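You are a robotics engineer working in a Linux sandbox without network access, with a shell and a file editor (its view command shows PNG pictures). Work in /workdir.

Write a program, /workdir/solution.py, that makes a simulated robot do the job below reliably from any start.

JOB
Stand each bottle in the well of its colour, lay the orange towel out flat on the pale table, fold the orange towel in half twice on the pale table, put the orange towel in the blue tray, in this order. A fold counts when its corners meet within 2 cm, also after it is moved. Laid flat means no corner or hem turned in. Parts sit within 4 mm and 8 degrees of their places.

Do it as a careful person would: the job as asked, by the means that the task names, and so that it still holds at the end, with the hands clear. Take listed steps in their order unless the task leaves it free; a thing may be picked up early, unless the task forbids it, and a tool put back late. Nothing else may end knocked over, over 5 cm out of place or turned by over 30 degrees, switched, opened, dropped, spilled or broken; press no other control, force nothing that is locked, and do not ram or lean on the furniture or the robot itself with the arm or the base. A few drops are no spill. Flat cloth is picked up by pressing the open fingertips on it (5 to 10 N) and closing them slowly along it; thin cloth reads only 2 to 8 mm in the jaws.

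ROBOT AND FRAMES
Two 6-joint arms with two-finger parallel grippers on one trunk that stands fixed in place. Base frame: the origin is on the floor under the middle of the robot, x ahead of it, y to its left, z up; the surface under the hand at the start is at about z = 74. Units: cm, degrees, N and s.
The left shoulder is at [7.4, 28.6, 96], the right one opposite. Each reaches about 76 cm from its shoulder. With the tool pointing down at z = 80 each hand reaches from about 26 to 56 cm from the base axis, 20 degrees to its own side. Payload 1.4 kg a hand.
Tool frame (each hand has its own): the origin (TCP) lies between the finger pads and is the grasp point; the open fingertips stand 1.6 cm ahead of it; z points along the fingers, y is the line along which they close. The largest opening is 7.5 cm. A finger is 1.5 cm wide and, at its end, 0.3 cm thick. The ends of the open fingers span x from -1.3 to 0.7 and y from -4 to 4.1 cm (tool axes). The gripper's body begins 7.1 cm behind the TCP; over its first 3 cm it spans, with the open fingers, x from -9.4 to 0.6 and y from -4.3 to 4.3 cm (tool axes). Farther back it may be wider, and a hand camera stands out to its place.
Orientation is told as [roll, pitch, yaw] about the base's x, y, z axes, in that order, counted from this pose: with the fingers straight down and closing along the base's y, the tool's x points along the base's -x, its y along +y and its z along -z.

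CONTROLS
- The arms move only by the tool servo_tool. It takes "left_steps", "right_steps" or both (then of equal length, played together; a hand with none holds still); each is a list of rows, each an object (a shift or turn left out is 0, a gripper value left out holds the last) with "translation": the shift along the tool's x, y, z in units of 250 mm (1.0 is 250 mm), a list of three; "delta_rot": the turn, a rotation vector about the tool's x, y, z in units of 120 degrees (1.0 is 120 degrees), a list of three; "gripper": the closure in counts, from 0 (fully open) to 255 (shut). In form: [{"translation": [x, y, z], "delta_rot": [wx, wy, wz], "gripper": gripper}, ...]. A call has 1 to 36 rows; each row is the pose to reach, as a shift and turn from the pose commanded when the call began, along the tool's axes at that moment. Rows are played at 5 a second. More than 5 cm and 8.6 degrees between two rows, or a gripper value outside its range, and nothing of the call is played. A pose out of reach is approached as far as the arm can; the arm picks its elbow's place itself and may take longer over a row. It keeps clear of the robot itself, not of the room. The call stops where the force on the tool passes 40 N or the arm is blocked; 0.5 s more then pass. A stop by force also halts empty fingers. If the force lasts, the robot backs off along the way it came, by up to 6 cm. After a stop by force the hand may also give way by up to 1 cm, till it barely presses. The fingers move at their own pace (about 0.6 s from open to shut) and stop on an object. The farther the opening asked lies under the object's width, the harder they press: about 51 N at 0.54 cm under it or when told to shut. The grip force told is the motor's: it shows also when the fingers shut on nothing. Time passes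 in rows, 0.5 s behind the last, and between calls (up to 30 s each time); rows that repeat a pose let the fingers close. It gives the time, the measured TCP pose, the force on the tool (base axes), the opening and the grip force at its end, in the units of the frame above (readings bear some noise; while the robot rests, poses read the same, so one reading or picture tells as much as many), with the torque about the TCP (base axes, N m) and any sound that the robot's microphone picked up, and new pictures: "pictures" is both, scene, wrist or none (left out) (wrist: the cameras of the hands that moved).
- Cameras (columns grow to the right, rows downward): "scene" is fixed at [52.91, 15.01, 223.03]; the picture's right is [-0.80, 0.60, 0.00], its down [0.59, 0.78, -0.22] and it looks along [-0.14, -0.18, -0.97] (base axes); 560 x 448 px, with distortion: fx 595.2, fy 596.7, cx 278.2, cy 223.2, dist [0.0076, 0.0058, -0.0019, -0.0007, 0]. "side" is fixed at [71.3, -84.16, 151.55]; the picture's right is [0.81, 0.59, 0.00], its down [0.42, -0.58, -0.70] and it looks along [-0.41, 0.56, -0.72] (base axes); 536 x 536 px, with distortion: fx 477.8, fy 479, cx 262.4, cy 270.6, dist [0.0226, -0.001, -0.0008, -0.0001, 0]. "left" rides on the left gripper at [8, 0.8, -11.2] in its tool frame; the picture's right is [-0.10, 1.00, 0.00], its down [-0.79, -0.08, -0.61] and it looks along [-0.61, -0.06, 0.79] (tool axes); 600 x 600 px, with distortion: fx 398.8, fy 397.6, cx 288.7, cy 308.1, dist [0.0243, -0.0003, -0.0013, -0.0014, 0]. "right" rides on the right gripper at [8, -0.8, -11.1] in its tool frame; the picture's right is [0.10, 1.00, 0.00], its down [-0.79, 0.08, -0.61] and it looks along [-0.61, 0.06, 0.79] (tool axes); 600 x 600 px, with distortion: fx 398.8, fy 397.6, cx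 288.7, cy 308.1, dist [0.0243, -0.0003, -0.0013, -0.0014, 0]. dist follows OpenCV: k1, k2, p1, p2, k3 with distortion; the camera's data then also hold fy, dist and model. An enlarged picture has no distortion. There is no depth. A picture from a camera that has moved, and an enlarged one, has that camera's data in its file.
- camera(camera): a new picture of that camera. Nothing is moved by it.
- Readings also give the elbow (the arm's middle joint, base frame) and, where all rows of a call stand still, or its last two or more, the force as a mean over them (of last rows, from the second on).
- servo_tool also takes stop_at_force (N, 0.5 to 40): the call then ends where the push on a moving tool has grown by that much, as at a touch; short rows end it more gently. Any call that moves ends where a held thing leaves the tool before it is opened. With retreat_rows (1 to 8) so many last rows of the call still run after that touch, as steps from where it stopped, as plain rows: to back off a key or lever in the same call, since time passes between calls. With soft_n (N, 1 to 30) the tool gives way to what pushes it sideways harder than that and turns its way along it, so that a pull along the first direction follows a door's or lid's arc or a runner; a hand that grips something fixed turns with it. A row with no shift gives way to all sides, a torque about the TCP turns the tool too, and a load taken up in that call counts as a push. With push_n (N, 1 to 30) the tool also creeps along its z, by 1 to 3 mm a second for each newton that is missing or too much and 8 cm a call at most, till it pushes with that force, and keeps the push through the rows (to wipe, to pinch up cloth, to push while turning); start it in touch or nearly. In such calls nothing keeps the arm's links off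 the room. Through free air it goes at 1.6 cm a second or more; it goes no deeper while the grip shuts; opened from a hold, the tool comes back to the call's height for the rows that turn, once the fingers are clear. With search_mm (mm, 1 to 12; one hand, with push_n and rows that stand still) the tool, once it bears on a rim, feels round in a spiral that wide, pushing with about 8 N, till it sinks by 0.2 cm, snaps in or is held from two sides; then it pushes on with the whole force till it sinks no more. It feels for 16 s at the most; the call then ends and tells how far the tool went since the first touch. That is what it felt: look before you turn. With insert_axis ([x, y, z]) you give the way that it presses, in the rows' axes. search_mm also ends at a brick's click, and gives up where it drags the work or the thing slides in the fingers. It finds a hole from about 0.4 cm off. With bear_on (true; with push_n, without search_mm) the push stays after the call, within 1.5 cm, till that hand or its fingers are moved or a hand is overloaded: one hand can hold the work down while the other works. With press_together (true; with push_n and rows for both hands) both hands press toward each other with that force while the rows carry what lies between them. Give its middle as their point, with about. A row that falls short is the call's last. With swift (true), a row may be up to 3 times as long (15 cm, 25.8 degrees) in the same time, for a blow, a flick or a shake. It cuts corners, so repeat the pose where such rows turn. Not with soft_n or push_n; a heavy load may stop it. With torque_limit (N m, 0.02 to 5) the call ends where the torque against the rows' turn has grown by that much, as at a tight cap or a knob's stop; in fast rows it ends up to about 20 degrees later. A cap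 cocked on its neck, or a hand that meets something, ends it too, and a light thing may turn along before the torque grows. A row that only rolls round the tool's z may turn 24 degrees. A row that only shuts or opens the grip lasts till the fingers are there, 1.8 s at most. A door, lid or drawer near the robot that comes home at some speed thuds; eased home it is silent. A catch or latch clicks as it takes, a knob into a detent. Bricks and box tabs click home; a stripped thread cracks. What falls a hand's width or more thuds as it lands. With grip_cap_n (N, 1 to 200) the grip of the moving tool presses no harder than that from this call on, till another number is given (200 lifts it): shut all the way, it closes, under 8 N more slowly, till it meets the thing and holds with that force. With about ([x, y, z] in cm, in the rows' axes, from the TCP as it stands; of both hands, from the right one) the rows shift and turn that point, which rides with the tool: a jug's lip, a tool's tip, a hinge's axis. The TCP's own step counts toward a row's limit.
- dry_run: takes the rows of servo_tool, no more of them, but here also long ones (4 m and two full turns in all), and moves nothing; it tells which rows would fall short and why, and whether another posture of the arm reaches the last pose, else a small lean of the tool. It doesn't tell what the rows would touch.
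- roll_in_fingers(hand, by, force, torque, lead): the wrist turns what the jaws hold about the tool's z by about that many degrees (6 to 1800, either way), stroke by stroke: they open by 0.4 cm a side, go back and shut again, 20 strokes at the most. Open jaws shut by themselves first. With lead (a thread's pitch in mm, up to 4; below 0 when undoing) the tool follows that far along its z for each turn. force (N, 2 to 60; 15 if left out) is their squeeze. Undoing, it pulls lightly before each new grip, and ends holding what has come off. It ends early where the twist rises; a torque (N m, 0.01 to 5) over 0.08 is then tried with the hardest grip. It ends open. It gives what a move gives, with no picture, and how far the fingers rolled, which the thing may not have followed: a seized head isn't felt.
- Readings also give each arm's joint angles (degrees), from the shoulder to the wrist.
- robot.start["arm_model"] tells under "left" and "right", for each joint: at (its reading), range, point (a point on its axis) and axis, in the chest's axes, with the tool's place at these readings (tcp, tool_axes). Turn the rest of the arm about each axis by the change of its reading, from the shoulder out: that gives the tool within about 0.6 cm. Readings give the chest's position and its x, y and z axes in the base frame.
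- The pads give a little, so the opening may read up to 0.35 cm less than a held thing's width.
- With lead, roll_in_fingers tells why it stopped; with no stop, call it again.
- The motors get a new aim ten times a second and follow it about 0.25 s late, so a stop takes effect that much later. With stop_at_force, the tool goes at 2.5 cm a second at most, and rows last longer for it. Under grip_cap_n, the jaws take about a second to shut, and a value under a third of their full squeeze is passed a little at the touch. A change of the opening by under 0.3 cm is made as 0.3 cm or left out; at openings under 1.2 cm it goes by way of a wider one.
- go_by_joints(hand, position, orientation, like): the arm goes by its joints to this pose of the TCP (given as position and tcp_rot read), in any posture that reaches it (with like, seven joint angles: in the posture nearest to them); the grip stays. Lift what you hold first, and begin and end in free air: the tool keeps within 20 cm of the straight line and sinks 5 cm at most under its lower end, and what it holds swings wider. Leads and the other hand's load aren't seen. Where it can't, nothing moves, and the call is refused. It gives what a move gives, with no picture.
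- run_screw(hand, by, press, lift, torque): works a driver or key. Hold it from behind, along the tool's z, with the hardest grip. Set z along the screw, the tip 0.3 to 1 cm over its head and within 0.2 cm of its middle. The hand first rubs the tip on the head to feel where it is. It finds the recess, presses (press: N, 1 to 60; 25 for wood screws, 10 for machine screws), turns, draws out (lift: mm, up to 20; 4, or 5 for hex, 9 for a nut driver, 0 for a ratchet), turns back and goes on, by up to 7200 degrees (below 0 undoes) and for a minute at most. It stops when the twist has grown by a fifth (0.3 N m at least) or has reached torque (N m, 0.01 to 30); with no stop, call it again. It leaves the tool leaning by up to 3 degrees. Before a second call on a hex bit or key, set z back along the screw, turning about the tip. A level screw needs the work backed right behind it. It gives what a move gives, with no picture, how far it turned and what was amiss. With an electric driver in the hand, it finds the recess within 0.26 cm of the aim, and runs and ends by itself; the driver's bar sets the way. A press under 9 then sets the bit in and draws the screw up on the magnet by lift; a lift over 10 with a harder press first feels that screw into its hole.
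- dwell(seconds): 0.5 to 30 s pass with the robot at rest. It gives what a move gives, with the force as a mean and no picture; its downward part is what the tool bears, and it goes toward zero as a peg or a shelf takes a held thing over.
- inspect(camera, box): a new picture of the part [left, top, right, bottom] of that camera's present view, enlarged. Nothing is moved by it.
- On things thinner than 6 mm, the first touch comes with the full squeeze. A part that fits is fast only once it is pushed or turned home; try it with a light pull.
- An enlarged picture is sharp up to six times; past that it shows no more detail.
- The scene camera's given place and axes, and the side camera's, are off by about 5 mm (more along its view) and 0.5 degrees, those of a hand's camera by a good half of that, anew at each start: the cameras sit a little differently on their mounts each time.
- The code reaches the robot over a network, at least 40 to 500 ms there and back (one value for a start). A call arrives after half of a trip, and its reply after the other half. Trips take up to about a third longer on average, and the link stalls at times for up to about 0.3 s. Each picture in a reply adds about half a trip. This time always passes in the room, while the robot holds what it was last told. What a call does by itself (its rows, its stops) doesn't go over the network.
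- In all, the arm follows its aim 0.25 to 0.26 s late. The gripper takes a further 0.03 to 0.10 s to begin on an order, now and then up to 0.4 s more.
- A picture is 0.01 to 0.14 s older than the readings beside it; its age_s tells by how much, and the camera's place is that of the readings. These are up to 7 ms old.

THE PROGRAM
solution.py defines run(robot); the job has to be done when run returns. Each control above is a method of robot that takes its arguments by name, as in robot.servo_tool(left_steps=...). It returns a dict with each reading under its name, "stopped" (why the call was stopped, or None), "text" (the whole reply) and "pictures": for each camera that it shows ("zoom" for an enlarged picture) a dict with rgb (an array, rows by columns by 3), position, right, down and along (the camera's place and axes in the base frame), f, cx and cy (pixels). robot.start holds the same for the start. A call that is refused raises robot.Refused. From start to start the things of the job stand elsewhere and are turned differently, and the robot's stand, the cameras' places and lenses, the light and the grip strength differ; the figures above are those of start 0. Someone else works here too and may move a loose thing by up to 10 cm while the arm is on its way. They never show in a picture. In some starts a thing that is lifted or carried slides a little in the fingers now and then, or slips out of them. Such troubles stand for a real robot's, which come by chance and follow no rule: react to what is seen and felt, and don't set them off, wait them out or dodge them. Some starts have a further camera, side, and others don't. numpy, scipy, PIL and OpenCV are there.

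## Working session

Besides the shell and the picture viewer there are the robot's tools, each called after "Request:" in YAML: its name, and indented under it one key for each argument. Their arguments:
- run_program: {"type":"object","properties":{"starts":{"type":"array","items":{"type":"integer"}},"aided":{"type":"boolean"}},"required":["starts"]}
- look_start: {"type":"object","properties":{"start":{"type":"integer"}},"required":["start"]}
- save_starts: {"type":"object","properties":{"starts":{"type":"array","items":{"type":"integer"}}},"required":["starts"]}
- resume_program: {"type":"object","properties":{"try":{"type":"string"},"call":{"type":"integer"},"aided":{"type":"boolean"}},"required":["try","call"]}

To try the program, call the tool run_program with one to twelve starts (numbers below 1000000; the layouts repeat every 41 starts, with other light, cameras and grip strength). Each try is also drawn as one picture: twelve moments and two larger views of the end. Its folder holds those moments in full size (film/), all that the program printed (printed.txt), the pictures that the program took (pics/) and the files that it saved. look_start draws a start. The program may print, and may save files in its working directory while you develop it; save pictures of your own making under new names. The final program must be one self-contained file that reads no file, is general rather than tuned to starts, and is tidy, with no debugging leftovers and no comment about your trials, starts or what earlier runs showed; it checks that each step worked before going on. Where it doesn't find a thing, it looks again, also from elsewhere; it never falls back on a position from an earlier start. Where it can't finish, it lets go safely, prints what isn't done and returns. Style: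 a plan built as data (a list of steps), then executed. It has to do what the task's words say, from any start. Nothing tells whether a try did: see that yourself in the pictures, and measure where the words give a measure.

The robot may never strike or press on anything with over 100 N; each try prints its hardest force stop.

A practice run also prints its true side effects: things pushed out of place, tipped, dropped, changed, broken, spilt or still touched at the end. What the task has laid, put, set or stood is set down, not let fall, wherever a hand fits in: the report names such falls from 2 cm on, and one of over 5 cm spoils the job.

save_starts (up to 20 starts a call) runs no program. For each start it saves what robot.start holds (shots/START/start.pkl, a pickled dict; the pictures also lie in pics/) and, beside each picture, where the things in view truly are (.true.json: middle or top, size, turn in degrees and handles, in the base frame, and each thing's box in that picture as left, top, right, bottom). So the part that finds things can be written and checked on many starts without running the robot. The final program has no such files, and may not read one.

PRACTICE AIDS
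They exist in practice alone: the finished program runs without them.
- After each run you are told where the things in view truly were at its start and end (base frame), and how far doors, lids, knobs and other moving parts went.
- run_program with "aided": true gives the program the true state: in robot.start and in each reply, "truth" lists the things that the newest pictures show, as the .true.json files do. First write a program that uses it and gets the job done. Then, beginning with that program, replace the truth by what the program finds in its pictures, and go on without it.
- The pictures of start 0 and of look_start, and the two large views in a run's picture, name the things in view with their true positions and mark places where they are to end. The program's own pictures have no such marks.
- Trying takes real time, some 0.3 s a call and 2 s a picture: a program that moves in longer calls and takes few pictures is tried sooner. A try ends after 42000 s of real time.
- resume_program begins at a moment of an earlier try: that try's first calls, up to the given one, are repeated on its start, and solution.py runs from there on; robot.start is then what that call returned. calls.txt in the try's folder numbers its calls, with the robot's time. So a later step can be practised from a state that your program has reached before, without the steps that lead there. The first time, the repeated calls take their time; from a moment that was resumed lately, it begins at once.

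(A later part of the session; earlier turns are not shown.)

```bash
cd /workdir && ls runs | awk -F_ '{print $1}' | uniq -c | tail -22 | tr '\n' ' '; echo; ls -d src_bak*| tr '\n' ' '; ls runs/079* runs/081_start19 | head -40; for b in 078 079 080; do echo == $b; grep -n "def end_pinches" -A9 src_bak$b/p8_towel.py; done; cat src/var.py src/cyc.py
```

```text
      8 060      12 061       1 062      12 063       1 064       1 065      12 066      12 067      12 068      12 069      12 070      12 071      12 072       1 073       1 074      12 075      12 076      12 077      12 078      12 079      12 080      12 081 
src_bak050 src_bak055 src_bak056 src_bak058 src_bak059 src_bak060 src_bak061 src_bak062 src_bak063 src_bak066 src_bak068 src_bak069 src_bak070 src_bak071 src_bak072 src_bak074 src_bak076 src_bak077 src_bak078 src_bak079 src_bak080 src_bak081 runs/079_start1:
cal.pkl
calls.txt
d037_low.jpg
d039_low.jpg
d132_side.jpg
d135_side.jpg
d151_side.jpg
d154_side.jpg
d169_side.jpg
d172_side.jpg
d187_side.jpg
d191_side.jpg
film
film.png
log.txt
pics
printed.txt
solution.py
views.pkl

runs/079_start10:
cal.pkl
calls.txt
d036_low.jpg
d038_low.jpg
d045_low.jpg
d047_low.jpg
d140_side.jpg
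d143_side.jpg
d158_side.jpg
d161_side.jpg
d177_side.jpg
d181_side.jpg
film
film.png
log.txt
pics
printed.txt
solution.py
== 078
== 079
== 080
659:def end_pinches(room, tray):
660-    """The folded towel's ends, the pinches there, and the motion that takes each into the tray."""
661-    sheet = fit_sheet(room.towel)
662-    ends = [edge_between(*sheet.corners[pair]) for pair in ([3, 0], [1, 2])]
663-    pinches = {hand: Pinch(placed(end, [TUNE["depth"], side * TUNE["aside"], 3.3 * LAYER]), bearing(end.R[:, 0]), TUNE["opening"], TUNE["tilt"])
664-               for (hand, side), end in zip(HANDS.items(), ends)}
665-    then = joined(shifted(over_tray(tray), 4 * UP), inverted(sheet.pose))
666-    return [end.p for end in ends], pinches, dict.fromkeys(HANDS, then)
667-
668-

VAR={(26.2, 7.4, 99.5): {'aside': 0}, (28.4, 42.8, 101.0): {'aside': 0}, (28.9, 42.1, 97.3): {'aside': 0}, (28.6, 42.4, 97.2): {'aside': 0}, (26.9, 4.8, 100.1): {'aside': 1.8}, (27.2, 3.2, 97.4): {'aside': 1.8}, (25.4, 47.2, 97.5): {'aside': 1.8}, (28.4, 42.7, 97.2): {'aside': 1.8}, (29.1, 41.7, 97.2): {'aside': 3.2}, (27.4, 0.1, 97.3): {'aside': 3.2}, (28.7, 42.7, 97.2): {'aside': 3.2}, (31.1, 12.1, 97.4): {'aside': 3.2}}
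_run3=run
def run(robot):
    TUNE.update(min(VAR.items(),key=lambda kv:norm(np.array(kv[0])-robot.start['left_position']))[1]);dbg('VARIANT',TUNE)
    for n,k in (('FIRST_FOLD','1'),('SECOND_FOLD','2')): globals()[n]=globals()[n]._replace(**{a[:-1]:v for a,v in TUNE.items() if a[-1]==k})
    _run3(robot)
CAP=340
def all_seated(room): return True
def corners_meet(room): return True
D0=dict(end='near',aside=0,splay=0,depth=5.6,tilt=15,opening=7.4,pitch=20,untwist=0,flip=False,drag=2.0,dabs=())
CYC={
 'mid':{}, 'hem':dict(aside=3.4), 'hemJ':dict(aside=3.4,depth=4.2,opening=6.6), 'diag':dict(aside=2.2,depth=4.0,splay=40),
 'diagU':dict(aside=2.2,depth=4.0,splay=40,untwist=25), 'side':dict(aside=0.9,depth=2.8,splay=70,untwist=40),
 'N':dict(end='far',pitch=-50), 'Nhem':dict(end='far',pitch=-50,aside=3.4), 'Ndiag':dict(end='far',pitch=-50,aside=2.2,depth=4.0,splay=40),
 'midJ':dict(depth=4.2,opening=6.6), 'hem35':dict(aside=3.4,tilt=35,depth=4.0,opening=7.0), 'hem0':dict(aside=3.4,pitch=-15),
 'flip':dict(end='far',pitch=-50,flip=True,aside=2.5,depth=4.4,opening=6.8,dabs=(2.2,3.3)), 'spine':dict(aside=-3.0),
}
def cycle(rig,room,name,line):
    P={**D0,**CYC[name]};hand,obstacles='right',room.obstacles();sheet=fit_sheet(room.towel)
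    ends=[edge_between(sheet.corners[k],sheet.corners[(k+1)%4]) for k in np.argsort(sheet.sides)[:2]]
    end=(min if P['end']=='near' else max)(ends,key=lambda e:e.p[0]+e.p[1]*0.8)
    side=np.sign((np.array(truth('orange towel')['own_corners']).mean(0)-np.array(truth('orange towel')['centre']))@end.R[:,1])
    pinch=Pinch(placed(end,[P['depth'],side*P['aside'],3.3*LAYER]),bearing(end.R[:,0])-side*P['splay'],P['opening'],P['tilt'])
    if P['end']=='far': line=Pose(line.p,line.R@turn('z',180))
    tilt_here=P['tilt']
    if P['end']=='far': pinch=pinch._replace(tilt=8)
    cost,poses=plan_pinches(rig,{hand:pinch},obstacles,2,{hand:joined(Pose(placed(line,[-8,0,8]),line.R),inverted(end))});pose=poses[hand]
    dbg('CYCLE',name,cost,side,yaw_of(pose.R),pose.R[:,2])
    if np.isinf(cost): raise Trouble('out of reach')
    hover(rig,poses,obstacles,pinch.opening);pinch_cloth(rig,{hand:pinch},poses)
    dbg('layers',rig.arms[hand].opening,local(end,rig.arms[hand].tip));dbg_hold(rig)
    d=P['depth'];H=np.hypot(29.3-d,P['aside'])+1.3
    def along(L,places):
        return [({hand:Pose(placed(L,[a,side*P['aside']*(1-0.6*k),h]),L.R@turn('y',-P['pitch']*k)@turn('z',side*P['untwist']*k)@end.R.T@pose.R)},8) for a,h,k in places]
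    far=P['end']=='far';go=9 if far else 14
    carry(rig,along(end,[(d+2,11,0.5),(d+go*.55,21,0.9),(d+go,H+7,1)]),obstacles,speed=10)
    if P['flip']:
        T=-15.5;last=14.7-d
        carry(rig,along(line,[(T,H+5,1)]),obstacles,speed=10,rest=4);dbg_side(rig,18)
        carry(rig,along(line,[(T+.5,H+1.5,1),(T+6,H-3,1)]),obstacles,speed=5)
        carry(rig,along(line,[(last-7.5,14,0.9),(last-2.8,5.5,0.7),(last-1.5,3.6,0.6),(last,3.4,0.6)]),obstacles,speed=6);dbg_hold(rig,True)
        let_go(rig,{hand:line.R[:,0]},obstacles,P['dabs'])
    else:
        last=d-14.7;T=14.7+(0 if far else P['drag']);last-=P['drag']*far
        carry(rig,along(line,[(T,H+5,1)]),obstacles,speed=10,rest=4);dbg_side(rig,18)
        carry(rig,along(line,[(T-.5,H+2,1),(T-8,H-3,0.9)]),obstacles,speed=5)
        carry(rig,along(line,[(last+7.5,14,0.5),(last+2.8,5,0.1),(last+1.5,2.8,0),(last,2.6,0)]),obstacles,speed=6);dbg_side(rig,18)
        let_go(rig,{hand:-line.R@heading(-side*P['splay'])},obstacles,P['dabs'])
    survey_towel(rig,room)
def put_in_tray(rig,room):
    global PICS
    PICS=True;lane=plan_lane(room.obstacles())[1]
    for name,nxt in zip(TUNE['order'],TUNE['order'][1:]+['mid']):
        line=frame([36.5 if CYC[nxt].get('end') else 45 if nxt=='hem35' else 41.5,np.clip(lane.p[1]+15*lane.R[1,0],-20,-9),TABLE_Z],bearing(lane.R[:,0]))
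        if _S['t']>560: break
        try: cycle(rig,room,name,line)
        except Trouble as e:
            dbg('TROUBLE',e);recover_towel(rig,room)
        if area_within(room.towel.points)>480 or fit_sheet(room.towel).sides.max()<26: break
    raise Capped
```

```bash
cd /workdir && cat > dev/u1.py <<'EOF'
#!/usr/bin/env python3
# u1.py RUNNO...: one line per put attempt
import sys,os,glob,re,pickle,numpy as np
np.set_printoptions(precision=1,suppress=True,linewidth=220,floatmode='fixed',sign=' ')
def truths(d):
    out=[]
    with open(d+'/views.pkl','rb') as f:
        while True:
            try: v=pickle.load(f)
            except EOFError: break
            t=v['truth'].get('orange towel')
            if t and v['name']=='scene': out.append((v['n'],t))
    return out
def state(t,order=None):
    c,q=np.array(t['own_corners']),np.array(t['corners']);D=np.linalg.norm((c[:,None]-c)[...,:2],axis=-1)
    if np.sort(D[0])[1]>7 or np.sort(D[0])[2]<18: return 'mess',order
    ends=[np.argsort(D[0])[:2],np.argsort(D[0])[2:]];mid=q.mean(0)[:2];y=(c[ends[0]].mean(0)-c[ends[1]].mean(0))[:2];y/=np.linalg.norm(y);x=np.array([y[1],-y[0]])
    if (c.mean(0)[:2]-mid)@x<0: ends=ends[::-1];x,y=-x,-y
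    if order is None: order=[e[np.argsort(c[e,2])] for e in ends]
    Q=np.c_[(q[:,:2]-mid)@x,(q[:,:2]-mid)@y];out=''
    k=[np.argmax(Q@[a,b]) for a,b in((1,1),(-1,1),(1,-1),(-1,-1))]
    y=(q[k[1]]-q[k[3]])[:2];y/=np.linalg.norm(y);x=np.array([y[1],-y[0]])
    for name,e,s,kk,ks in zip('LR',order,(1,-1),(k[0],k[2]),(k[1],k[3])):
        P=np.vstack([c[e],q[kk]]);R=np.c_[(P-P[0])[:,:2]@x,s*(P-P[0])[:,:2]@y];g=np.linalg.norm(R[:,None]-R,axis=-1).max()
        out+='%s%s%s %.1f '%(name,R[1],R[2],g)
    return out,order
for d in sorted(sum((glob.glob(f'/workdir/runs/{r}*') for r in sys.argv[1:]),[])):
    L=open(d+'/log.txt').read().split('\n');T=truths(d)
    num=lambda l:int(l[1:l.index(' ')])
    var=[re.search(r"'aside': ([\d.]+)",l).group(1) for l in L if 'VARIANT' in l and 'aside' in l]
    steps=[i for i,l in enumerate(L) if 'STEP' in l]+[len(L)-1]
    for a,b in zip(steps,steps[1:]):
        if 'put the towel in' not in L[a]: continue
        seg=L[a:b];n0=num(L[a]);n1=max(num(l) for l in seg if l.startswith('['))
        lean=[re.findall(r'array\(\[ *([-\d.]+)',l) for l in seg if 'take corners' in l]
        dr=[l for l in seg if 'dragged' in l]
        if not dr: continue
        jaws=dr[0][dr[0].rindex('['):];drag=re.findall(r'array\(\[ *([-\d.]+)',dr[0])
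        t0=[t for n,t in T if n<=n0][-1];t1=[t for n,t in T if n<=n1][-1]
        s0,o=state(t0);s1,_=state(t1,o)
        print(os.path.basename(d)[0:3]+'/'+d.split('start')[1],var,n0,np.array(t0['centre'])[:2],'lean',*lean[0],'drag',*drag,'jaw',jaws,'MISS' if any('TROUBLE' in l for l in seg) else '')
        print('       ',s0,'->',s1)
EOF
python3 dev/u1.py 080 081
```

```text
080/1 ['0'] 369 [ 50.0 -13.0] lean 0.22 0.1 drag 0.52 -0.02 jaw [-0.02, -0.03, -0.74])] MISS
        L[ 0.2 -0.4][ 0.0  0.0] 0.4 R[ 0.0 -0.5][ 0.0  0.0] 0.5  -> L[ 0.3 -0.1][ 0.3 -0.1] 0.3 R[-0.4 -0.0][ 0.0  0.0] 0.4 
080/10 ['1.8'] 296 [ 50.5 -10.3] lean 0.35 0.13 drag 1.36 0.41 jaw [ 0.41, -0.08, -0.83])] 
        L[ 0.7 -0.4][ 0.7 -0.4] 0.8 R[-0.3 -0.4][ 0.0  0.0] 0.4  -> L[ 1.3  2.1][ 1.3  2.1] 2.5 R[-0.5 -0.0][ 0.0  0.0] 0.5 
080/11 ['0'] 239 [ 49.8 -13.0] lean 0.21 0.1 drag 0.69 0.13 jaw [ 0.13, -0.2 , -0.93])] MISS
        L[ 0.1 -0.1][ 0.0  0.0] 0.1 R[-0.7  0.4][ 0.0  0.0] 0.8  -> L[ 0.2  0.0][ 0.2  0.0] 0.2 R[-0.8  0.2][ 0.0  0.0] 0.8 
080/13 ['0'] 332 [ 50.7 -12.0] lean 0.2 0.09 drag 0.54 0.12 jaw [ 0.12, -0.27, -1.5 ])] 
        L[ 0.1 -1.1][ 0.0  0.0] 1.1 R[-0.6  0.6][ 0.9 -0.3] 1.7  -> L[ 0.9  0.2][ 0.9  0.2] 0.9 R[-0.7  0.2][ 0.5 -0.3] 1.3 
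080/4 ['3.2'] 296 [ 50.2 -13.0] lean 0.37 0.13 drag 1.27 -0.09 jaw [-0.09,  0.04, -1.07])] MISS
        L[ 0.2 -1.0][ 0.0  0.0] 1.0 R[-1.2  0.2][ 0.0  0.0] 1.2  -> L[ 0.1 -0.1][ 0.1 -0.1] 0.1 R[-1.5  0.7][ 0.0  0.0] 1.6 
080/5 ['1.8'] 350 [ 49.1 -13.7] lean 0.29 0.1 drag 0.92 -0.13 jaw [-0.13,  0.12, -2.07])] 
        L[ 0.0 -0.7][ 0.0  0.0] 0.7 R[-0.8 -0.3][ 0.7 -0.5] 1.5  -> L[ 1.4  0.7][ 1.4  0.7] 1.6 R[-0.5  0.2][ 0.7 -0.2] 1.3 
080/7 ['3.2'] 288 [49.1 -3.5] lean 0.29 0.13 drag 1.35 0.76 jaw [ 0.76,  0.44, -1.33])] 
        L[ 0.1  0.1][ 0.1  0.1] 0.1 R[ 0.0  0.1][ 0.0  0.1] 0.1  -> L[ 0.2  2.6][ 0.2  2.6] 2.6 R[-0.4  0.1][ 0.0  0.0] 0.4 
081/0 [] 341 [ 49.9 -10.6] lean 0.3 0.03 drag 0.87 -0.09 jaw [0.85, 1.29] MISS
        L[ 0.3 -1.1][ 0.0  0.0] 1.1 R[-0.7  0.7][-0.7  0.7] 1.0  -> L[ 0.7 -1.2][ 0.0  0.0] 1.4 R[ 1.2  0.3][ 1.2  0.3] 1.2 
081/0 [] 359 [ 50.2 -10.9] lean 0.28 0.02 drag 1.05 -0.02 jaw [0.89, 1.52] MISS
        L[ 0.7 -1.2][ 0.0  0.0] 1.4 R[ 1.2  0.3][ 1.2  0.3] 1.2  -> L[ 0.8 -1.0][ 0.8 -1.0] 1.3 R[ 0.3  0.6][ 0.3  0.6] 0.7 
081/15 [] 359 [50.0 -5.1] lean 0.1 0.12 drag -0.34 0.09 jaw [1.29, 0.89] MISS
        L[ 0.2 -0.7][ 0.0  0.0] 0.7 R[-0.6  0.7][-0.6  0.7] 0.9  -> L[ 1.5 -0.5][ 1.5 -0.5] 1.6 R[ 0.3  0.1][ 0.3  0.1] 0.3 
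081/15 [] 377 [50.1 -5.0] lean 0.08 0.1 drag -0.39 0.15 jaw [1.22, 1.18] 
        L[ 1.5 -0.5][ 1.5 -0.5] 1.6 R[ 0.3  0.1][ 0.3  0.1] 0.3  -> L[ 0.7 -0.3][ 0.7 -0.3] 0.8 R[ 0.5 -0.5][ 0.6 -0.2] 0.7 
081/16 [] 316 [51.3 -6.8] lean 0.2 0.1 drag 0.31 -0.27 jaw [1.27, 1.2] 
        L[ 0.4 -0.4][ 0.1  0.2] 0.7 R[ 0.0  0.1][ 0.0  0.1] 0.1  -> L[ 0.9 -0.3][ 0.9 -0.3] 0.9 R[ 0.4  0.8][ 0.4  0.8] 0.9 
081/17 [] 466 [49.2 -6.4] lean 0.19 0.12 drag 0.52 0.03 jaw [1.46, 1.13] 
        L[ 0.7 -0.6][ 0.7 -0.6] 0.9 R[-0.4 -0.1][ 0.0  0.0] 0.4  -> L[ 3.8  1.0][ 3.8  1.0] 4.0 R[ 0.6  0.7][ 0.6  0.7] 0.9 
081/18 [] 539 [ 49.7 -17.8] lean 0.38 0.11 drag 2.05 -0.24 jaw [0.99, 0.9] MISS
        L[ 0.2 -0.8][ 1.1 -0.6] 1.2 R[ 0.0  0.1][ 0.0  0.1] 0.1  -> L[ 1.3 -0.2][ 1.9  0.1] 1.9 R[ 1.0  1.3][ 1.8  0.6] 1.9 
081/18 [] 557 [ 49.8 -17.9] lean 0.28 0.06 drag 1.45 -0.42 jaw [0.99, 1.11] 
        L[ 1.3 -0.2][ 1.9  0.1] 1.9 R[ 1.0  1.3][ 1.8  0.6] 1.9  -> L[ 1.5 -0.2][ 2.4 -0.0] 2.4 R[ 1.5  1.6][ 2.4  1.1] 2.6 
081/19 [] 318 [49.0 -4.1] lean 0.19 0.11 drag 0.65 0.83 jaw [1.42, 1.33] 
        L[ 0.4 -0.8][ 0.0  0.0] 0.9 R[ 0.3 -0.7][ 0.0  0.0] 0.8  -> L[ 2.1  0.6][ 2.1  0.6] 2.2 R[ 0.2 -0.2][ 0.2 -0.2] 0.3 
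081/21 [] 440 [51.2 -7.7] lean 0.2 0.02 drag 0.43 -0.27 jaw [0.86, 1.38] MISS
        L[ 0.3 -1.0][ 0.0  0.0] 1.0 R[-0.6  0.8][-0.6  0.8] 1.0  -> L[ 1.0 -1.1][ 0.0  0.0] 1.5 R[ 0.0  0.7][ 0.0  0.7] 0.7 
081/21 [] 457 [51.3 -8.0] lean 0.16 0. drag 0.55 -0.44 jaw [0.88, 1.3] MISS
        L[-1.0  1.1][-1.0  1.1] 1.5 R[ 0.0  0.7][ 0.0  0.7] 0.7  -> L[-0.7  0.8][ 0.0  0.0] 1.1 R[-0.2  0.4][-0.2  0.4] 0.4 
081/21 [] 647 [51.7 -9.0] lean 0.19 0.01 drag 0.51 -0.26 jaw [1.04, 1.4] 
        L[ 0.9 -1.1][ 1.2 -1.1] 1.6 R[-0.5  0.5][ 0.0  0.0] 0.7  -> L[ 1.7 -0.5][ 1.8  0.1] 1.8 R[-0.5  0.5][-0.2  0.6] 0.7 
081/22 [] 689 [51.0 -4.5] lean 0.11 0.1 drag 0.02 0.41 jaw [1.18, 1.55] 
        L[-0.2  0.0][ 0.0  0.0] 0.2 R[-0.5 -0.3][ 0.0  0.0] 0.6  -> L[ 0.3  0.1][ 0.3  0.1] 0.3 R[-0.8  0.2][ 0.0  0.0] 0.9 
081/8 [] 308 [ 51.5 -19.3] lean 0.41 0.11 drag 1.36 -0.07 jaw [1.29, 1.09] 
        L[ 0.8 -0.7][ 0.8 -0.7] 1.1 R[-0.2  0.7][-0.2  0.7] 0.7  -> L[ 1.6 -1.2][ 2.1 -1.2] 2.4 R[ 1.0  1.4][ 1.0  1.4] 1.7 
081/8 [] 512 [ 50.9 -15.8] lean 0.31 0.19 drag 0.92 0.6 jaw [1.29, 1.34] 
        L[ 0.7 -0.5][ 0.9 -0.4] 0.9 R[-0.2 -0.0][ 0.1  0.2] 0.4  -> L[ 0.8 -0.4][ 1.1 -0.6] 1.2 R[-0.5 -0.2][ 0.0  0.0] 0.5 
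```

```bash
cd /workdir && for s in 1 10 11 13 4 5 7; do echo == $s $(ls runs/080_start$s | grep side | tr '\n' ' '); awk '/STEP put the towel in the tray/{f=1} /STEP put the tray back/{f=0} f' runs/080_start$s/log.txt | grep -E "TRUE|layers" | cut -c1-130; done; cat dev/s2.py
```

```text
== 1 d384_side.jpg d386_side.jpg
[379 658s]       TRUE [ 55.  -23.7  77.8  54.7  -1.5  79.   55.   -2.   76.9  54.9 -23.5  76.7] top 82.4 open 0.2 gaps03,12,01,23 
[379 658s] layers [1.33, 1.36] [array([ 0.17, -0.11,  1.38]), array([0.06, 0.08, 1.62])]
[384 662s]       TRUE [ 40.4 -26.1  84.2  39.3  -4.1  85.2  39.6  -4.6  83.2  40.4 -25.8  83. ] top 88.6 open 0.18 gaps03,12,01,23
[386 666s]       TRUE [ 35.6 -26.4  77.1  34.8  -3.7  77.   34.8  -4.3  75.   35.5 -26.2  75.9] top 82.1 open 0.19 gaps03,12,01,23
[392 674s]       TRUE [ 36.1 -29.7  75.3  34.8  -0.4  75.4  34.5  -0.3  74.7  36.5 -29.7  74.7] top 77.7 open 0.26 gaps03,12,01,23
[399 680s]       TRUE [ 36.1 -29.7  75.3  34.8  -0.4  75.4  34.5  -0.3  74.7  36.5 -29.7  74.7] top 77.7 open 0.26 gaps03,12,01,23
== 10 d312_side.jpg d314_side.jpg
[307 538s]       TRUE [ 53.8 -21.7  78.3  57.1  -1.   77.4  56.2  -2.3  77.6  53.9 -21.3  76.9] top 82.1 open 0.2 gaps03,12,01,23 
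[307 538s] layers [1.1, 1.3] [array([ 0.43, -0.19,  0.99]), array([ 0.25, -0.07,  1.49])]
[312 542s]       TRUE [ 38.5 -22.6  84.9  41.6  -2.3  84.3  40.7  -3.5  84.5  38.6 -22.3  83.5] top 89.0 open 0.2 gaps03,12,01,23 
[314 545s]       TRUE [ 33.5 -22.2  77.7  37.   -1.5  76.3  36.2  -2.8  76.6  33.6 -21.9  76.3] top 82.5 open 0.2 gaps03,12,01,23 
[320 554s]       TRUE [ 32.9 -26.1  75.3  38.    2.1  76.5  36.4   0.2  76.1  33.4 -26.2  74.7] top 79.0 open 0.26 gaps03,12,01,23
== 11 d254_side.jpg d256_side.jpg
[249 431s]       TRUE [ 54.3 -24.3  78.6  54.8  -0.5  77.6  54.6  -1.   76.6  54.3 -25.3  77. ] top 81.8 open 0.21 gaps03,12,01,23
[249 431s] layers [1.22, 1.36] [array([ 0.29, -0.14,  1.01]), array([ 0.14, -0.06,  1.62])]
[254 435s]       TRUE [ 39.7 -26.8  85.   39.9  -3.5  84.7  39.7  -4.   83.6  39.8 -27.7  83.3] top 88.5 open 0.21 gaps03,12,01,23
[256 438s]       TRUE [ 34.9 -27.   76.6  35.2  -3.   76.4  34.6  -3.4  75.5  34.6 -27.9  75. ] top 81.8 open 0.2 gaps03,12,01,23 
[262 445s]       TRUE [ 34.9 -30.4  75.3  35.7  -1.5  75.3  35.5  -1.5  74.7  35.7 -30.2  74.7] top 77.7 open 0.27 gaps03,12,01,23
[269 451s]       TRUE [ 34.9 -30.4  75.3  35.7  -1.5  75.3  35.5  -1.5  74.7  35.7 -30.2  74.7] top 77.7 open 0.27 gaps03,12,01,23
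== 13 d347_side.jpg d349_side.jpg
[342 577s]       TRUE [ 54.8 -21.9  78.1  55.3  -1.4  79.   54.6  -0.5  77.4  55.2 -22.2  76.7] top 82.3 open 0.2 gaps03,12,01,23 
[342 577s] layers [1.23, 1.32] [array([ 0.22, -0.05,  1.31]), array([0.03, 0.  , 1.04])]
[347 581s]       TRUE [ 40.  -24.8  84.8  39.9  -4.2  85.5  39.4  -3.5  83.6  40.4 -25.1  83.5] top 89.0 open 0.2 gaps03,12,01,23 
[349 584s]       TRUE [ 35.3 -25.1  77.5  35.7  -3.8  77.1  34.3  -2.9  75.8  35.8 -25.4  76.2] top 81.6 open 0.2 gaps03,12,01,23 
[355 591s]       TRUE [ 35.7 -29.4  75.2  35.6  -0.8  75.6  34.7  -1.   74.7  36.4 -29.2  74.7] top 77.7 open 0.27 gaps03,12,01,23
== 4 d312_side.jpg d314_side.jpg
[307 515s]       TRUE [ 53.8 -22.4  77.8  56.2  -2.7  78.8  56.2  -4.   76.6  54.5 -22.4  77.2] top 82.0 open 0.22 gaps03,12,01,23
[307 515s] layers [1.16, 0.92] [array([ 0.48, -0.2 ,  1.33]), array([-0.  ,  0.16,  1.36])]
[312 518s]       TRUE [ 39.1 -24.2  84.6  40.8  -4.7  85.2  40.8  -5.9  82.9  39.8 -24.2  83.9] top 88.4 open 0.21 gaps03,12,01,23
[314 521s]       TRUE [ 34.3 -24.   77.2  36.8  -4.3  77.8  36.4  -5.5  75.5  35.  -23.9  76.6] top 82.0 open 0.22 gaps03,12,01,23
[320 529s]       TRUE [ 34.4 -29.2  75.1  37.1  -0.1  75.5  37.    0.   74.7  35.9 -28.6  74.7] top 77.8 open 0.28 gaps03,12,01,23
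[327 533s]       TRUE [ 34.4 -29.2  75.1  37.1  -0.1  75.5  37.    0.   74.7  35.9 -28.6  74.7] top 77.8 open 0.28 gaps03,12,01,23
== 5 d366_side.jpg d368_side.jpg
[361 653s]       TRUE [ 53.2 -22.8  77.8  53.9  -2.8  77.4  52.9  -2.7  76.8  53.4 -22.5  77.3] top 82.7 open 0.2 gaps03,12,01,23 
[361 653s] layers [1.04, 1.32] [array([ 0.33, -0.16,  1.4 ]), array([0.11, 0.26, 0.56])]
[366 658s]       TRUE [ 38.1 -25.9  84.9  38.7  -5.8  83.9  37.8  -5.6  83.1  38.3 -25.6  84.3] top 89.5 open 0.2 gaps03,12,01,23 
[368 662s]       TRUE [ 33.3 -26.   77.6  34.   -5.3  76.   33.1  -5.4  75.9  33.5 -25.7  77. ] top 82.4 open 0.2 gaps03,12,01,23 
[374 671s]       TRUE [ 33.6 -31.   75.2  34.8  -1.9  75.5  33.4  -2.6  74.7  34.1 -30.8  74.7] top 78.0 open 0.26 gaps03,12,01,23
== 7 d304_side.jpg d306_side.jpg
[299 544s]       TRUE [ 53.9 -14.1  78.2  55.    5.7  77.8  54.8   5.6  77.1  53.8 -13.7  76.9] top 81.4 open 0.22 gaps03,12,01,23
[299 544s] layers [0.89, 1.09] [array([ 0.4 , -0.05,  0.67]), array([0.11, 0.2 , 1.02])]
[304 548s]       TRUE [ 38.2 -17.   85.4  38.2   2.6  85.   38.    2.5  84.3  38.1 -16.7  84.1] top 88.4 open 0.21 gaps03,12,01,23
[306 552s]       TRUE [ 33.3 -17.1  78.1  33.8   3.   77.6  33.4   2.9  76.9  33.2 -16.7  76.8] top 81.8 open 0.22 gaps03,12,01,23
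[312 561s]       TRUE [ 33.2 -21.   75.3  33.5   7.6  76.3  33.1   5.   75.5  33.6 -20.9  74.7] top 79.0 open 0.27 gaps03,12,01,23
[327 587s]       TRUE [ 51.4 -41.5  75.3  22.4 -42.8  76.3  25.2 -42.9  75.6  51.2 -41.1  74.7] top 79.0 open 0.27 gaps03,12,01,23
[343 627s]       TRUE [ 39.1   4.1 142.8  34.9   3.  118.8  34.8   3.5 119.3  39.9   4.7 140. ] top 143.8 open 0.08 gaps03,12,01,2
[345 630s]       TRUE [ 39.1   4.  142.8  34.9   3.  118.8  34.8   3.5 119.3  39.9   4.7 140. ] top 143.8 open 0.08 gaps03,12,01,2
[372 697s]       TRUE [ 38.9   1.7 113.4  37.    3.  142.2  36.2   2.5 141.9  34.5  -1.  113.8] top 142.8 open 0.1 gaps03,12,01,23
[374 699s]       TRUE [ 38.9   1.7 113.4  37.    3.  142.2  36.2   2.5 141.9  34.5  -1.  113.8] top 142.8 open 0.1 gaps03,12,01,23
#!/usr/bin/env python3
# s2.py cols size run:first:last ... [-- names]
import sys;sys.path.insert(0,'/workdir/dev')
from s import *
a=sys.argv[3:];names=a[a.index('--')+1:] if '--' in a else [];a=a[:a.index('--')] if '--' in a else a
I=[(r.split('start')[1]+':%d%s'%(n,k[0]),im) for r,f,l in (x.split(':') for x in a) for n,im,k in items(r,int(f),int(l),names)]
montage([i[1] for i in I],int(sys.argv[1]),'/workdir/viz/a.jpg',[i[0] for i in I],int(sys.argv[2]));print(len(I))
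```

```bash
cd /workdir && python3 dev/s2.py 4 420 080_start13:338:355 080_start10:303:320 -- side left
```

```text
8
```

View /workdir/viz/a.jpg

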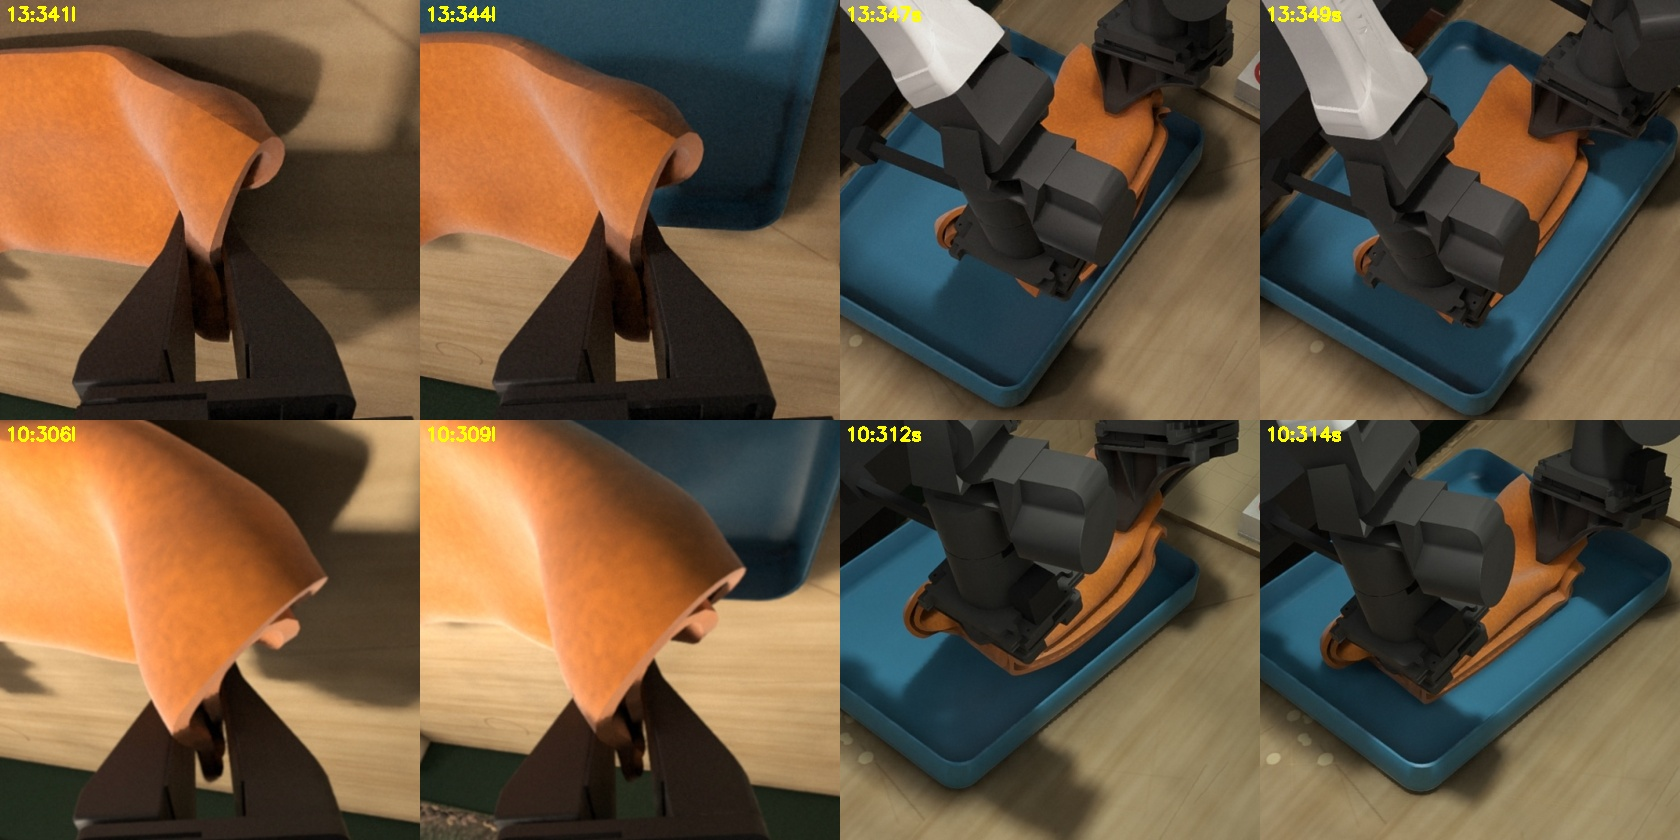

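```bash
cd /workdir && for d in runs/079_start*; do grep -E "CYCLE|\] layers|TROUBLE" $d/log.txt | awk '/CYCLE/{f=1; name=$4} f&&/layers/{print name, $4} f&&/TROUBLE/{print name, "T"}'; done | sort | awk '{a[$1]=a[$1]" "$2} END{for(k in a) print k, a[k]}'; awk '/STEP bring the tray up/{f=1} f' runs/081_start17/log.txt | grep -vE "carry|confirm" | cut -c1-170 | head -52
```

```text
side  T
N  0.96 1.0 1.05
hem  0.38 0.61 0.75 0.76 1.13 1.18 1.2 1.2
Ndiag  0.67
flip  0.38 0.67 0.7
Nhem  0.79 0.8 0.9
hem35  0.78 T T
midJ  0.86
diag  0.81 0.88 0.9 1.51
hemJ  0.64 0.85 0.9 T
diagU  0.43 0.88 T
[454 882s] STEP bring the tray up to the towel 1
[454 882s] tray way 0.7 -3.0 -6.0 1.0 gap 2.11 near 15.07 right -0.55
[454 882s] tray way 0.3 -3.0 0.0 1.0 gap 2.99 near 13.8 right 0.0
[454 882s] tray way 0.31 -3.0 -3.0 1.0 gap 2.58 near 14.77 right 0.0
[454 882s] fetch [3.46 3.06 3.06]
[454 882s] tray way 0.3 -3.0 0.0 1.0 gap 2.99 near 13.8 right 0.0
[454 882s] tray grip 6.85 10.0 1.0 0.0 8.0 12.0
[455 887s]    mv r tip [ 51.09 -36.17  88.99] err [-0.25 -0.04  0.07] 0.46 F [-5.8 -0.4 -0.9] w 5.01   ['stops so far: 2, the hardest at 52 N']
[456 888s]    mv r tip [ 51.13 -36.3   80.92] err [-0.23 -0.16  0.21] 0.43 F [ 1.6 -0.3  1. ] w 5.01   ['stops so far: 2, the hardest at 52 N']
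[457 888s] tray 0.07 [ 38.71 -45.17  74.  ] 166.22
[458 892s]    mv r tip [ 51.31 -36.18  75.86] err [-0.04 -0.06  0.16] 0.41 F [-0.3 -0.8  1.2] w 5.01 {'stop_at_force': 15}  ['stops so far: 2, the hardest at 52 N']
[459 893s]    mv r tip [ 51.28 -36.21  75.82] err [-0.1  -0.08  0.11] 0.26 F [-1.9  0.1 -1.3] w 0.29   ['stops so far: 2, the hardest at 52 N']
[459 893s] tray held 0.29 [-0.04 -0.1   0.12]
[460 898s]    mv r tip [ 38.12 -16.71  75.9 ] err [ 0.17 -0.72 -0.02] 2.13 F [-2.4 -1.  -0.9] w 0.29   ['stops so far: 2, the hardest at 52 N']
[461 899s]    mv r tip [ 38.08 -16.26  75.92] err [ 0.13 -0.31  0.01] 0.81 F [-1.5 -0.4  0.2] w 3.38   ['stops so far: 2, the hardest at 52 N']
[462 900s]    mv r tip [ 38.15 -16.17  79.79] err [ 0.18 -0.24 -0.12] 0.81 F [ 1.9  0.5 -0.1] w 3.38   ['stops so far: 2, the hardest at 52 N']
[463 901s]    mv r tip [ 38.25 -19.11  87.86] err [ 0.25 -0.2  -0.15] 0.77 F [-0.3  0.5 -1.5] w 3.38   ['stops so far: 2, the hardest at 52 N']
[464 904s]    mv r tip [  5.58 -56.02  98.18] err [-0.39  0.04  0.11] 1.0 F [ 0.9  0.9 -0.5] w 3.38   ['stops so far: 2, the hardest at 52 N']
[465 904s] tray 0.65 [26.71 -6.47 74.  ] 88.47
[466 904s] TOWEL area 369.86 at [50.05 -4.73] -3.93 sides [29.42 11.49 29.1  12.05] ragged 0.64 flaws [1.8, 0.4, 1.5, 0.0]
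[466 904s]       TRUE [ 56.8   7.3  75.1  53.3 -21.6  75.6  53.7 -21.7  74.3  56.2   8.   74.3] top 77.3 open 0.29 gaps03,12,01,23 [ 0.92  0.41 29.11 29.81]
[466 904s] TOP 0.84 [1.71 0.22] [1.07 0.62] [0.01 0.29] [0.12 0.55] 4 1.56
[466 904s] tray moved None [ 0.1  -1.19  0.  ] 1.78
[466 904s] STEP put the towel in the tray 1
[466 904s] take corners 2.77 {'left': (np.float64(-3.0), array([ 0.19, -0.27, -0.94])), 'right': (np.float64(-4.0), array([ 0.12,  0.25, -0.96]))}
[467 910s]    mv l tip [51.11  7.77 89.14] err [-0.03 -0.08  0.14] 0.42 F [-6.   2.6 -1.6] w 7.37   ['stops so far: 2, the hardest at 52 N']
[467 910s]    mv r tip [ 49.51 -17.23  88.84] err [ 0.13  0.09 -0.14] 0.55 F [-4.8 -0.6 -0.8] w 7.38   ['stops so far: 2, the hardest at 52 N']
[468 911s]    mv l tip [50.87  7.9  80.38] err [-0.25  0.07  0.3 ] 0.35 F [-1.4  0.2  0.9] w 7.37   ['stops so far: 2, the hardest at 52 N']
[468 911s]    mv r tip [ 49.46 -17.59  80.15] err [ 0.06 -0.25  0.11] 0.58 F [0.6 0.5 0.1] w 7.38   ['stops so far: 2, the hardest at 52 N']
[471 913s]    mv l tip [50.95  7.78 75.28] err [-0.18 -0.06  0.21] 0.35 F [ 0.9 -0.3  1. ] w 7.37   ['stops so far: 2, the hardest at 52 N']
[471 913s]    mv r tip [ 49.46 -17.44  75.16] err [ 0.07 -0.12  0.12] 0.53 F [ 0.5 -0.2  0.5] w 7.38   ['stops so far: 2, the hardest at 52 N']
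[472 918s]    mv l tip [50.85  4.   74.79] err [ 0.01 -0.26  0.66] 1.1 F [-2.2  4.  11.6] w 1.46 {'push_n': 6, 'insert_axis': [0.20082727174830145, 0.2588190451025207, 0.
[473 922s]    mv r tip [ 49.55 -14.    74.82] err [-0.04 -0.24  0.76] 0.47 F [-3.6 -4.2 14.4] w 1.13 {'push_n': 6, 'insert_axis': [0.10096674225253469, -0.258819045102520
[473 922s] dragged [array([ 0.52, -0.22, -1.39]), array([ 0.03, -0.15, -1.28])] [1.46, 1.13]
[474 923s]    mv l tip [50.51  4.16 77.26] err [-0.31  0.15 -1.03] 0.46 F [-0.5 -0.4 -2. ] w 1.38   ['stops so far: 2, the hardest at 52 N']
[474 923s]    mv r tip [ 49.67 -13.73  77.36] err [ 0.08  0.25 -0.98] 0.41 F [ 3.4 -0.2 -1.2] w 0.97   ['stops so far: 2, the hardest at 52 N']
[474 923s] layers [1.38, 0.97] [array([ 0.17, -0.06,  1.08]), array([0.14, 0.12, 1.25])]
[475 927s]    mv l tip [32.93  2.51 84.04] err [-0.01 -0.05  0.05] 0.49 F [ 2.9 -1.  -0.3] w 1.38   ['stops so far: 2, the hardest at 52 N']
[475 927s]    mv r tip [ 32.36 -15.7   84.12] err [-0.12  0.11  0.13] 0.69 F [ 2.1  0.1 -0.3] w 0.97   ['stops so far: 2, the hardest at 52 N']
[476 930s]    mv l tip [28.22  2.7  76.82] err [ 0.26 -0.03  0.23] 0.7 F [-1.2  2.   1.6] w 1.36   ['stops so far: 2, the hardest at 52 N']
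[476 930s]    mv r tip [ 27.76 -15.8   76.84] err [ 0.23 -0.12  0.22] 0.93 F [0.  0.  2.7] w 0.97   ['stops so far: 2, the hardest at 52 N']
[477 931s]    mv l tip [28.1   5.13 76.02] err [ 0.17 -0.01  0.09] 0.69 F [-0.3 -1.  -0.6] w 5.54   ['stops so far: 2, the hardest at 52 N']
[477 931s]    mv r tip [ 27.27 -18.04  76.09] err [0.   0.03 0.1 ] 0.29 F [-1.   0.1  1.9] w 5.5   ['stops so far: 2, the hardest at 52 N']
[478 933s]    mv l tip [28.05  5.15 80.03] err [0.12 0.01 0.1 ] 0.59 F [ 1.  -1.3 -1.6] w 5.54   ['stops so far: 2, the hardest at 52 N']
[478 933s]    mv r tip [ 27.32 -18.14  80.11] err [ 0.04 -0.06  0.13] 0.22 F [ 2.1  0.5 -1.9] w 5.5   ['stops so far: 2, the hardest at 52 N']
[479 934s]    mv l tip [28.01  4.94 88.04] err [ 0.07 -0.2   0.05] 0.62 F [ 0.   0.2 -1.3] w 5.54   ['stops so far: 2, the hardest at 52 N']
[479 934s]    mv r tip [ 27.5  -18.2   88.06] err [ 0.2  -0.13  0.07] 0.38 F [-0.2  1.2 -1.9] w 5.5   ['stops so far: 2, the hardest at 52 N']
[480 937s]    mv l tip [ 8.18  4.08 97.9 ] err [-0.09 -0.03 -0.13] 0.3 F [ 0.  -0.1 -1.6] w 5.54   ['stops so far: 2, the hardest at 52 N']
[480 937s]    mv r tip [ 22.63 -50.18  98.28] err [-0.1  -0.22  0.24] 0.52 F [-0.2  0.8 -0.9] w 5.5   ['stops so far: 2, the hardest at 52 N']
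[481 937s] tray 0.85 [26.82 -6.47 74.  ] 87.55
[481 937s] NOT FOUND the blue tray cannot be made out
[482 942s]    mv l tip [ 29.75  38.77 103.52] err [-0.22  0.04  0.41] 0.58 F [1.6 1.2 1.5] w 5.54   ['stops so far: 2, the hardest at 52 N']
```

```bash
cd /workdir && cat dev/v.py; cat > dev/u2.py <<'EOF'
import sys;sys.path.insert(0,'/workdir/dev')
from v import *
from s import montage
ims=[];labs=[]
for a in sys.argv[1:]:
    r,n=a.split(':');v=[v for v in views(r) if v.n==int(n)][0]
    m=coloured(v,'pale blue');im=v.rgb.copy();im[morph(m,cv2.MORPH_GRADIENT,1)&m]=(255,0,255)
    t=v.truth['blue tray'];print(a,{k:t[k] for k in t if k in('centre','top','yaw','turn','size','middle','yaw_deg')} or t)
    g=Grid((5,-45),(62,20),0.1);ims.append(v.from_above(im,g,77.5)[::-1,::-1]);labs.append(a)
montage(ims,len(ims),'/workdir/viz/a.jpg',labs,520)
EOF
sed -n 1,30p dev/s.py
```

```text
#!/usr/bin/env python3
# v.py run cols size first last [name]: views from views.pkl
import sys,glob,cv2
sys.path.insert(0,'/workdir/dev')
from common import *
def views(run):
    import sol
    out=[]
    with open(f'/workdir/runs/{run}/views.pkl','rb') as f:
        while True:
            try: d=pickle.load(f)
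            except EOFError: break
            v=sol.View(cv2.imdecode(d['jpg'],1),d['K'],sol.Pose(*d['pose']));v.balance=d['balance'];v.n=d['n'];v.name=d['name'];v.truth=d['truth'];v.tools={h:sol.Pose(*p) for h,p in d['tools'].items()};v.openings=d['openings'];out.append(v)
    return out
if __name__=='__main__':
    a=sys.argv;V=[v for v in views(a[1]) if int(a[4])<=v.n<=int(a[5]) and (len(a)<7 or v.name in a[6:])]
    montage([v.rgb for v in V],int(a[2]),'/workdir/viz/a.jpg',[v.n for v in V],int(a[3]));print(len(V))
#!/usr/bin/env python3
# s.py run cols size first last [names]: views and side pictures in order; full scene views skipped
import sys,glob,os;sys.path.insert(0,'/workdir/dev');os.chdir('/tmp')
from v import *
import sol
def items(run,a,b,names=()):
    I=[]
    for v in views(run):
        if not a<=v.n<=b or (names and v.name not in names): continue
        if v.name=='scene':
            c=v.point(np.array(v.rgb.shape[1::-1])/2,74);r=sol.norm(c-v.pose.p)*v.rgb.shape[0]/v.K[0,0]/2
            if r>42 and 'full' not in names: continue
            I.append((v.n,v.from_above(v.rgb,sol.Grid.around(c,r,r/250),74.6)[::-1,::-1],'top'))
        elif os.path.exists(f'/workdir/runs/{run}/d{v.n:03d}_low.jpg'): I.append((v.n,cv2.imread(f'/workdir/runs/{run}/d{v.n:03d}_low.jpg')[...,::-1],v.name[0]))
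        elif v.pose.R[2,2]>-0.3: I.append((v.n,v.rgb[::-1,::-1],v.name[0]))
        else: I.append((v.n,v.rgb[30:480,75:525],v.name[0]))
    for f in glob.glob(f'/workdir/runs/{run}/d*_side.jpg'):
        n=int(os.path.basename(f)[1:].split('_')[0])
        if a<=n<=b and (not names or 'side' in names): I.append((n,cv2.imread(f)[...,::-1],'side'))
    return sorted(I,key=lambda i:i[0])
if __name__=='__main__':
    a=sys.argv;I=[(r.split('start')[1]+':%d%s'%(n,k[0]),im) for r in a[1].split(',') for n,im,k in items(r,int(a[4]),int(a[5]),a[6:])]
    montage([i[1] for i in I],int(a[2]),'/workdir/viz/a.jpg',[i[0] for i in I],int(a[3]));print(len(I))
```

```bash
cd /workdir && sed -i '1a import os;os.chdir("/tmp")\nfrom sol import *' dev/u2.py && sed -i 's/^from s import montage//' dev/u2.py && python3 dev/u2.py 081_start17:465 081_start17:481 081_start19:333
```

```text
081_start17:465 {'centre': [25.7, -7.4, 75.7], 'size': [24.0, 33.0, 3.5], 'yaw': 175.0}
081_start17:481 {'centre': [25.7, -7.4, 75.7], 'size': [24.0, 33.0, 3.5], 'yaw': 175.0}
081_start19:333 {'centre': [26.3, -11.8, 75.7], 'size': [24.0, 33.0, 3.5], 'yaw': -174.0}
```

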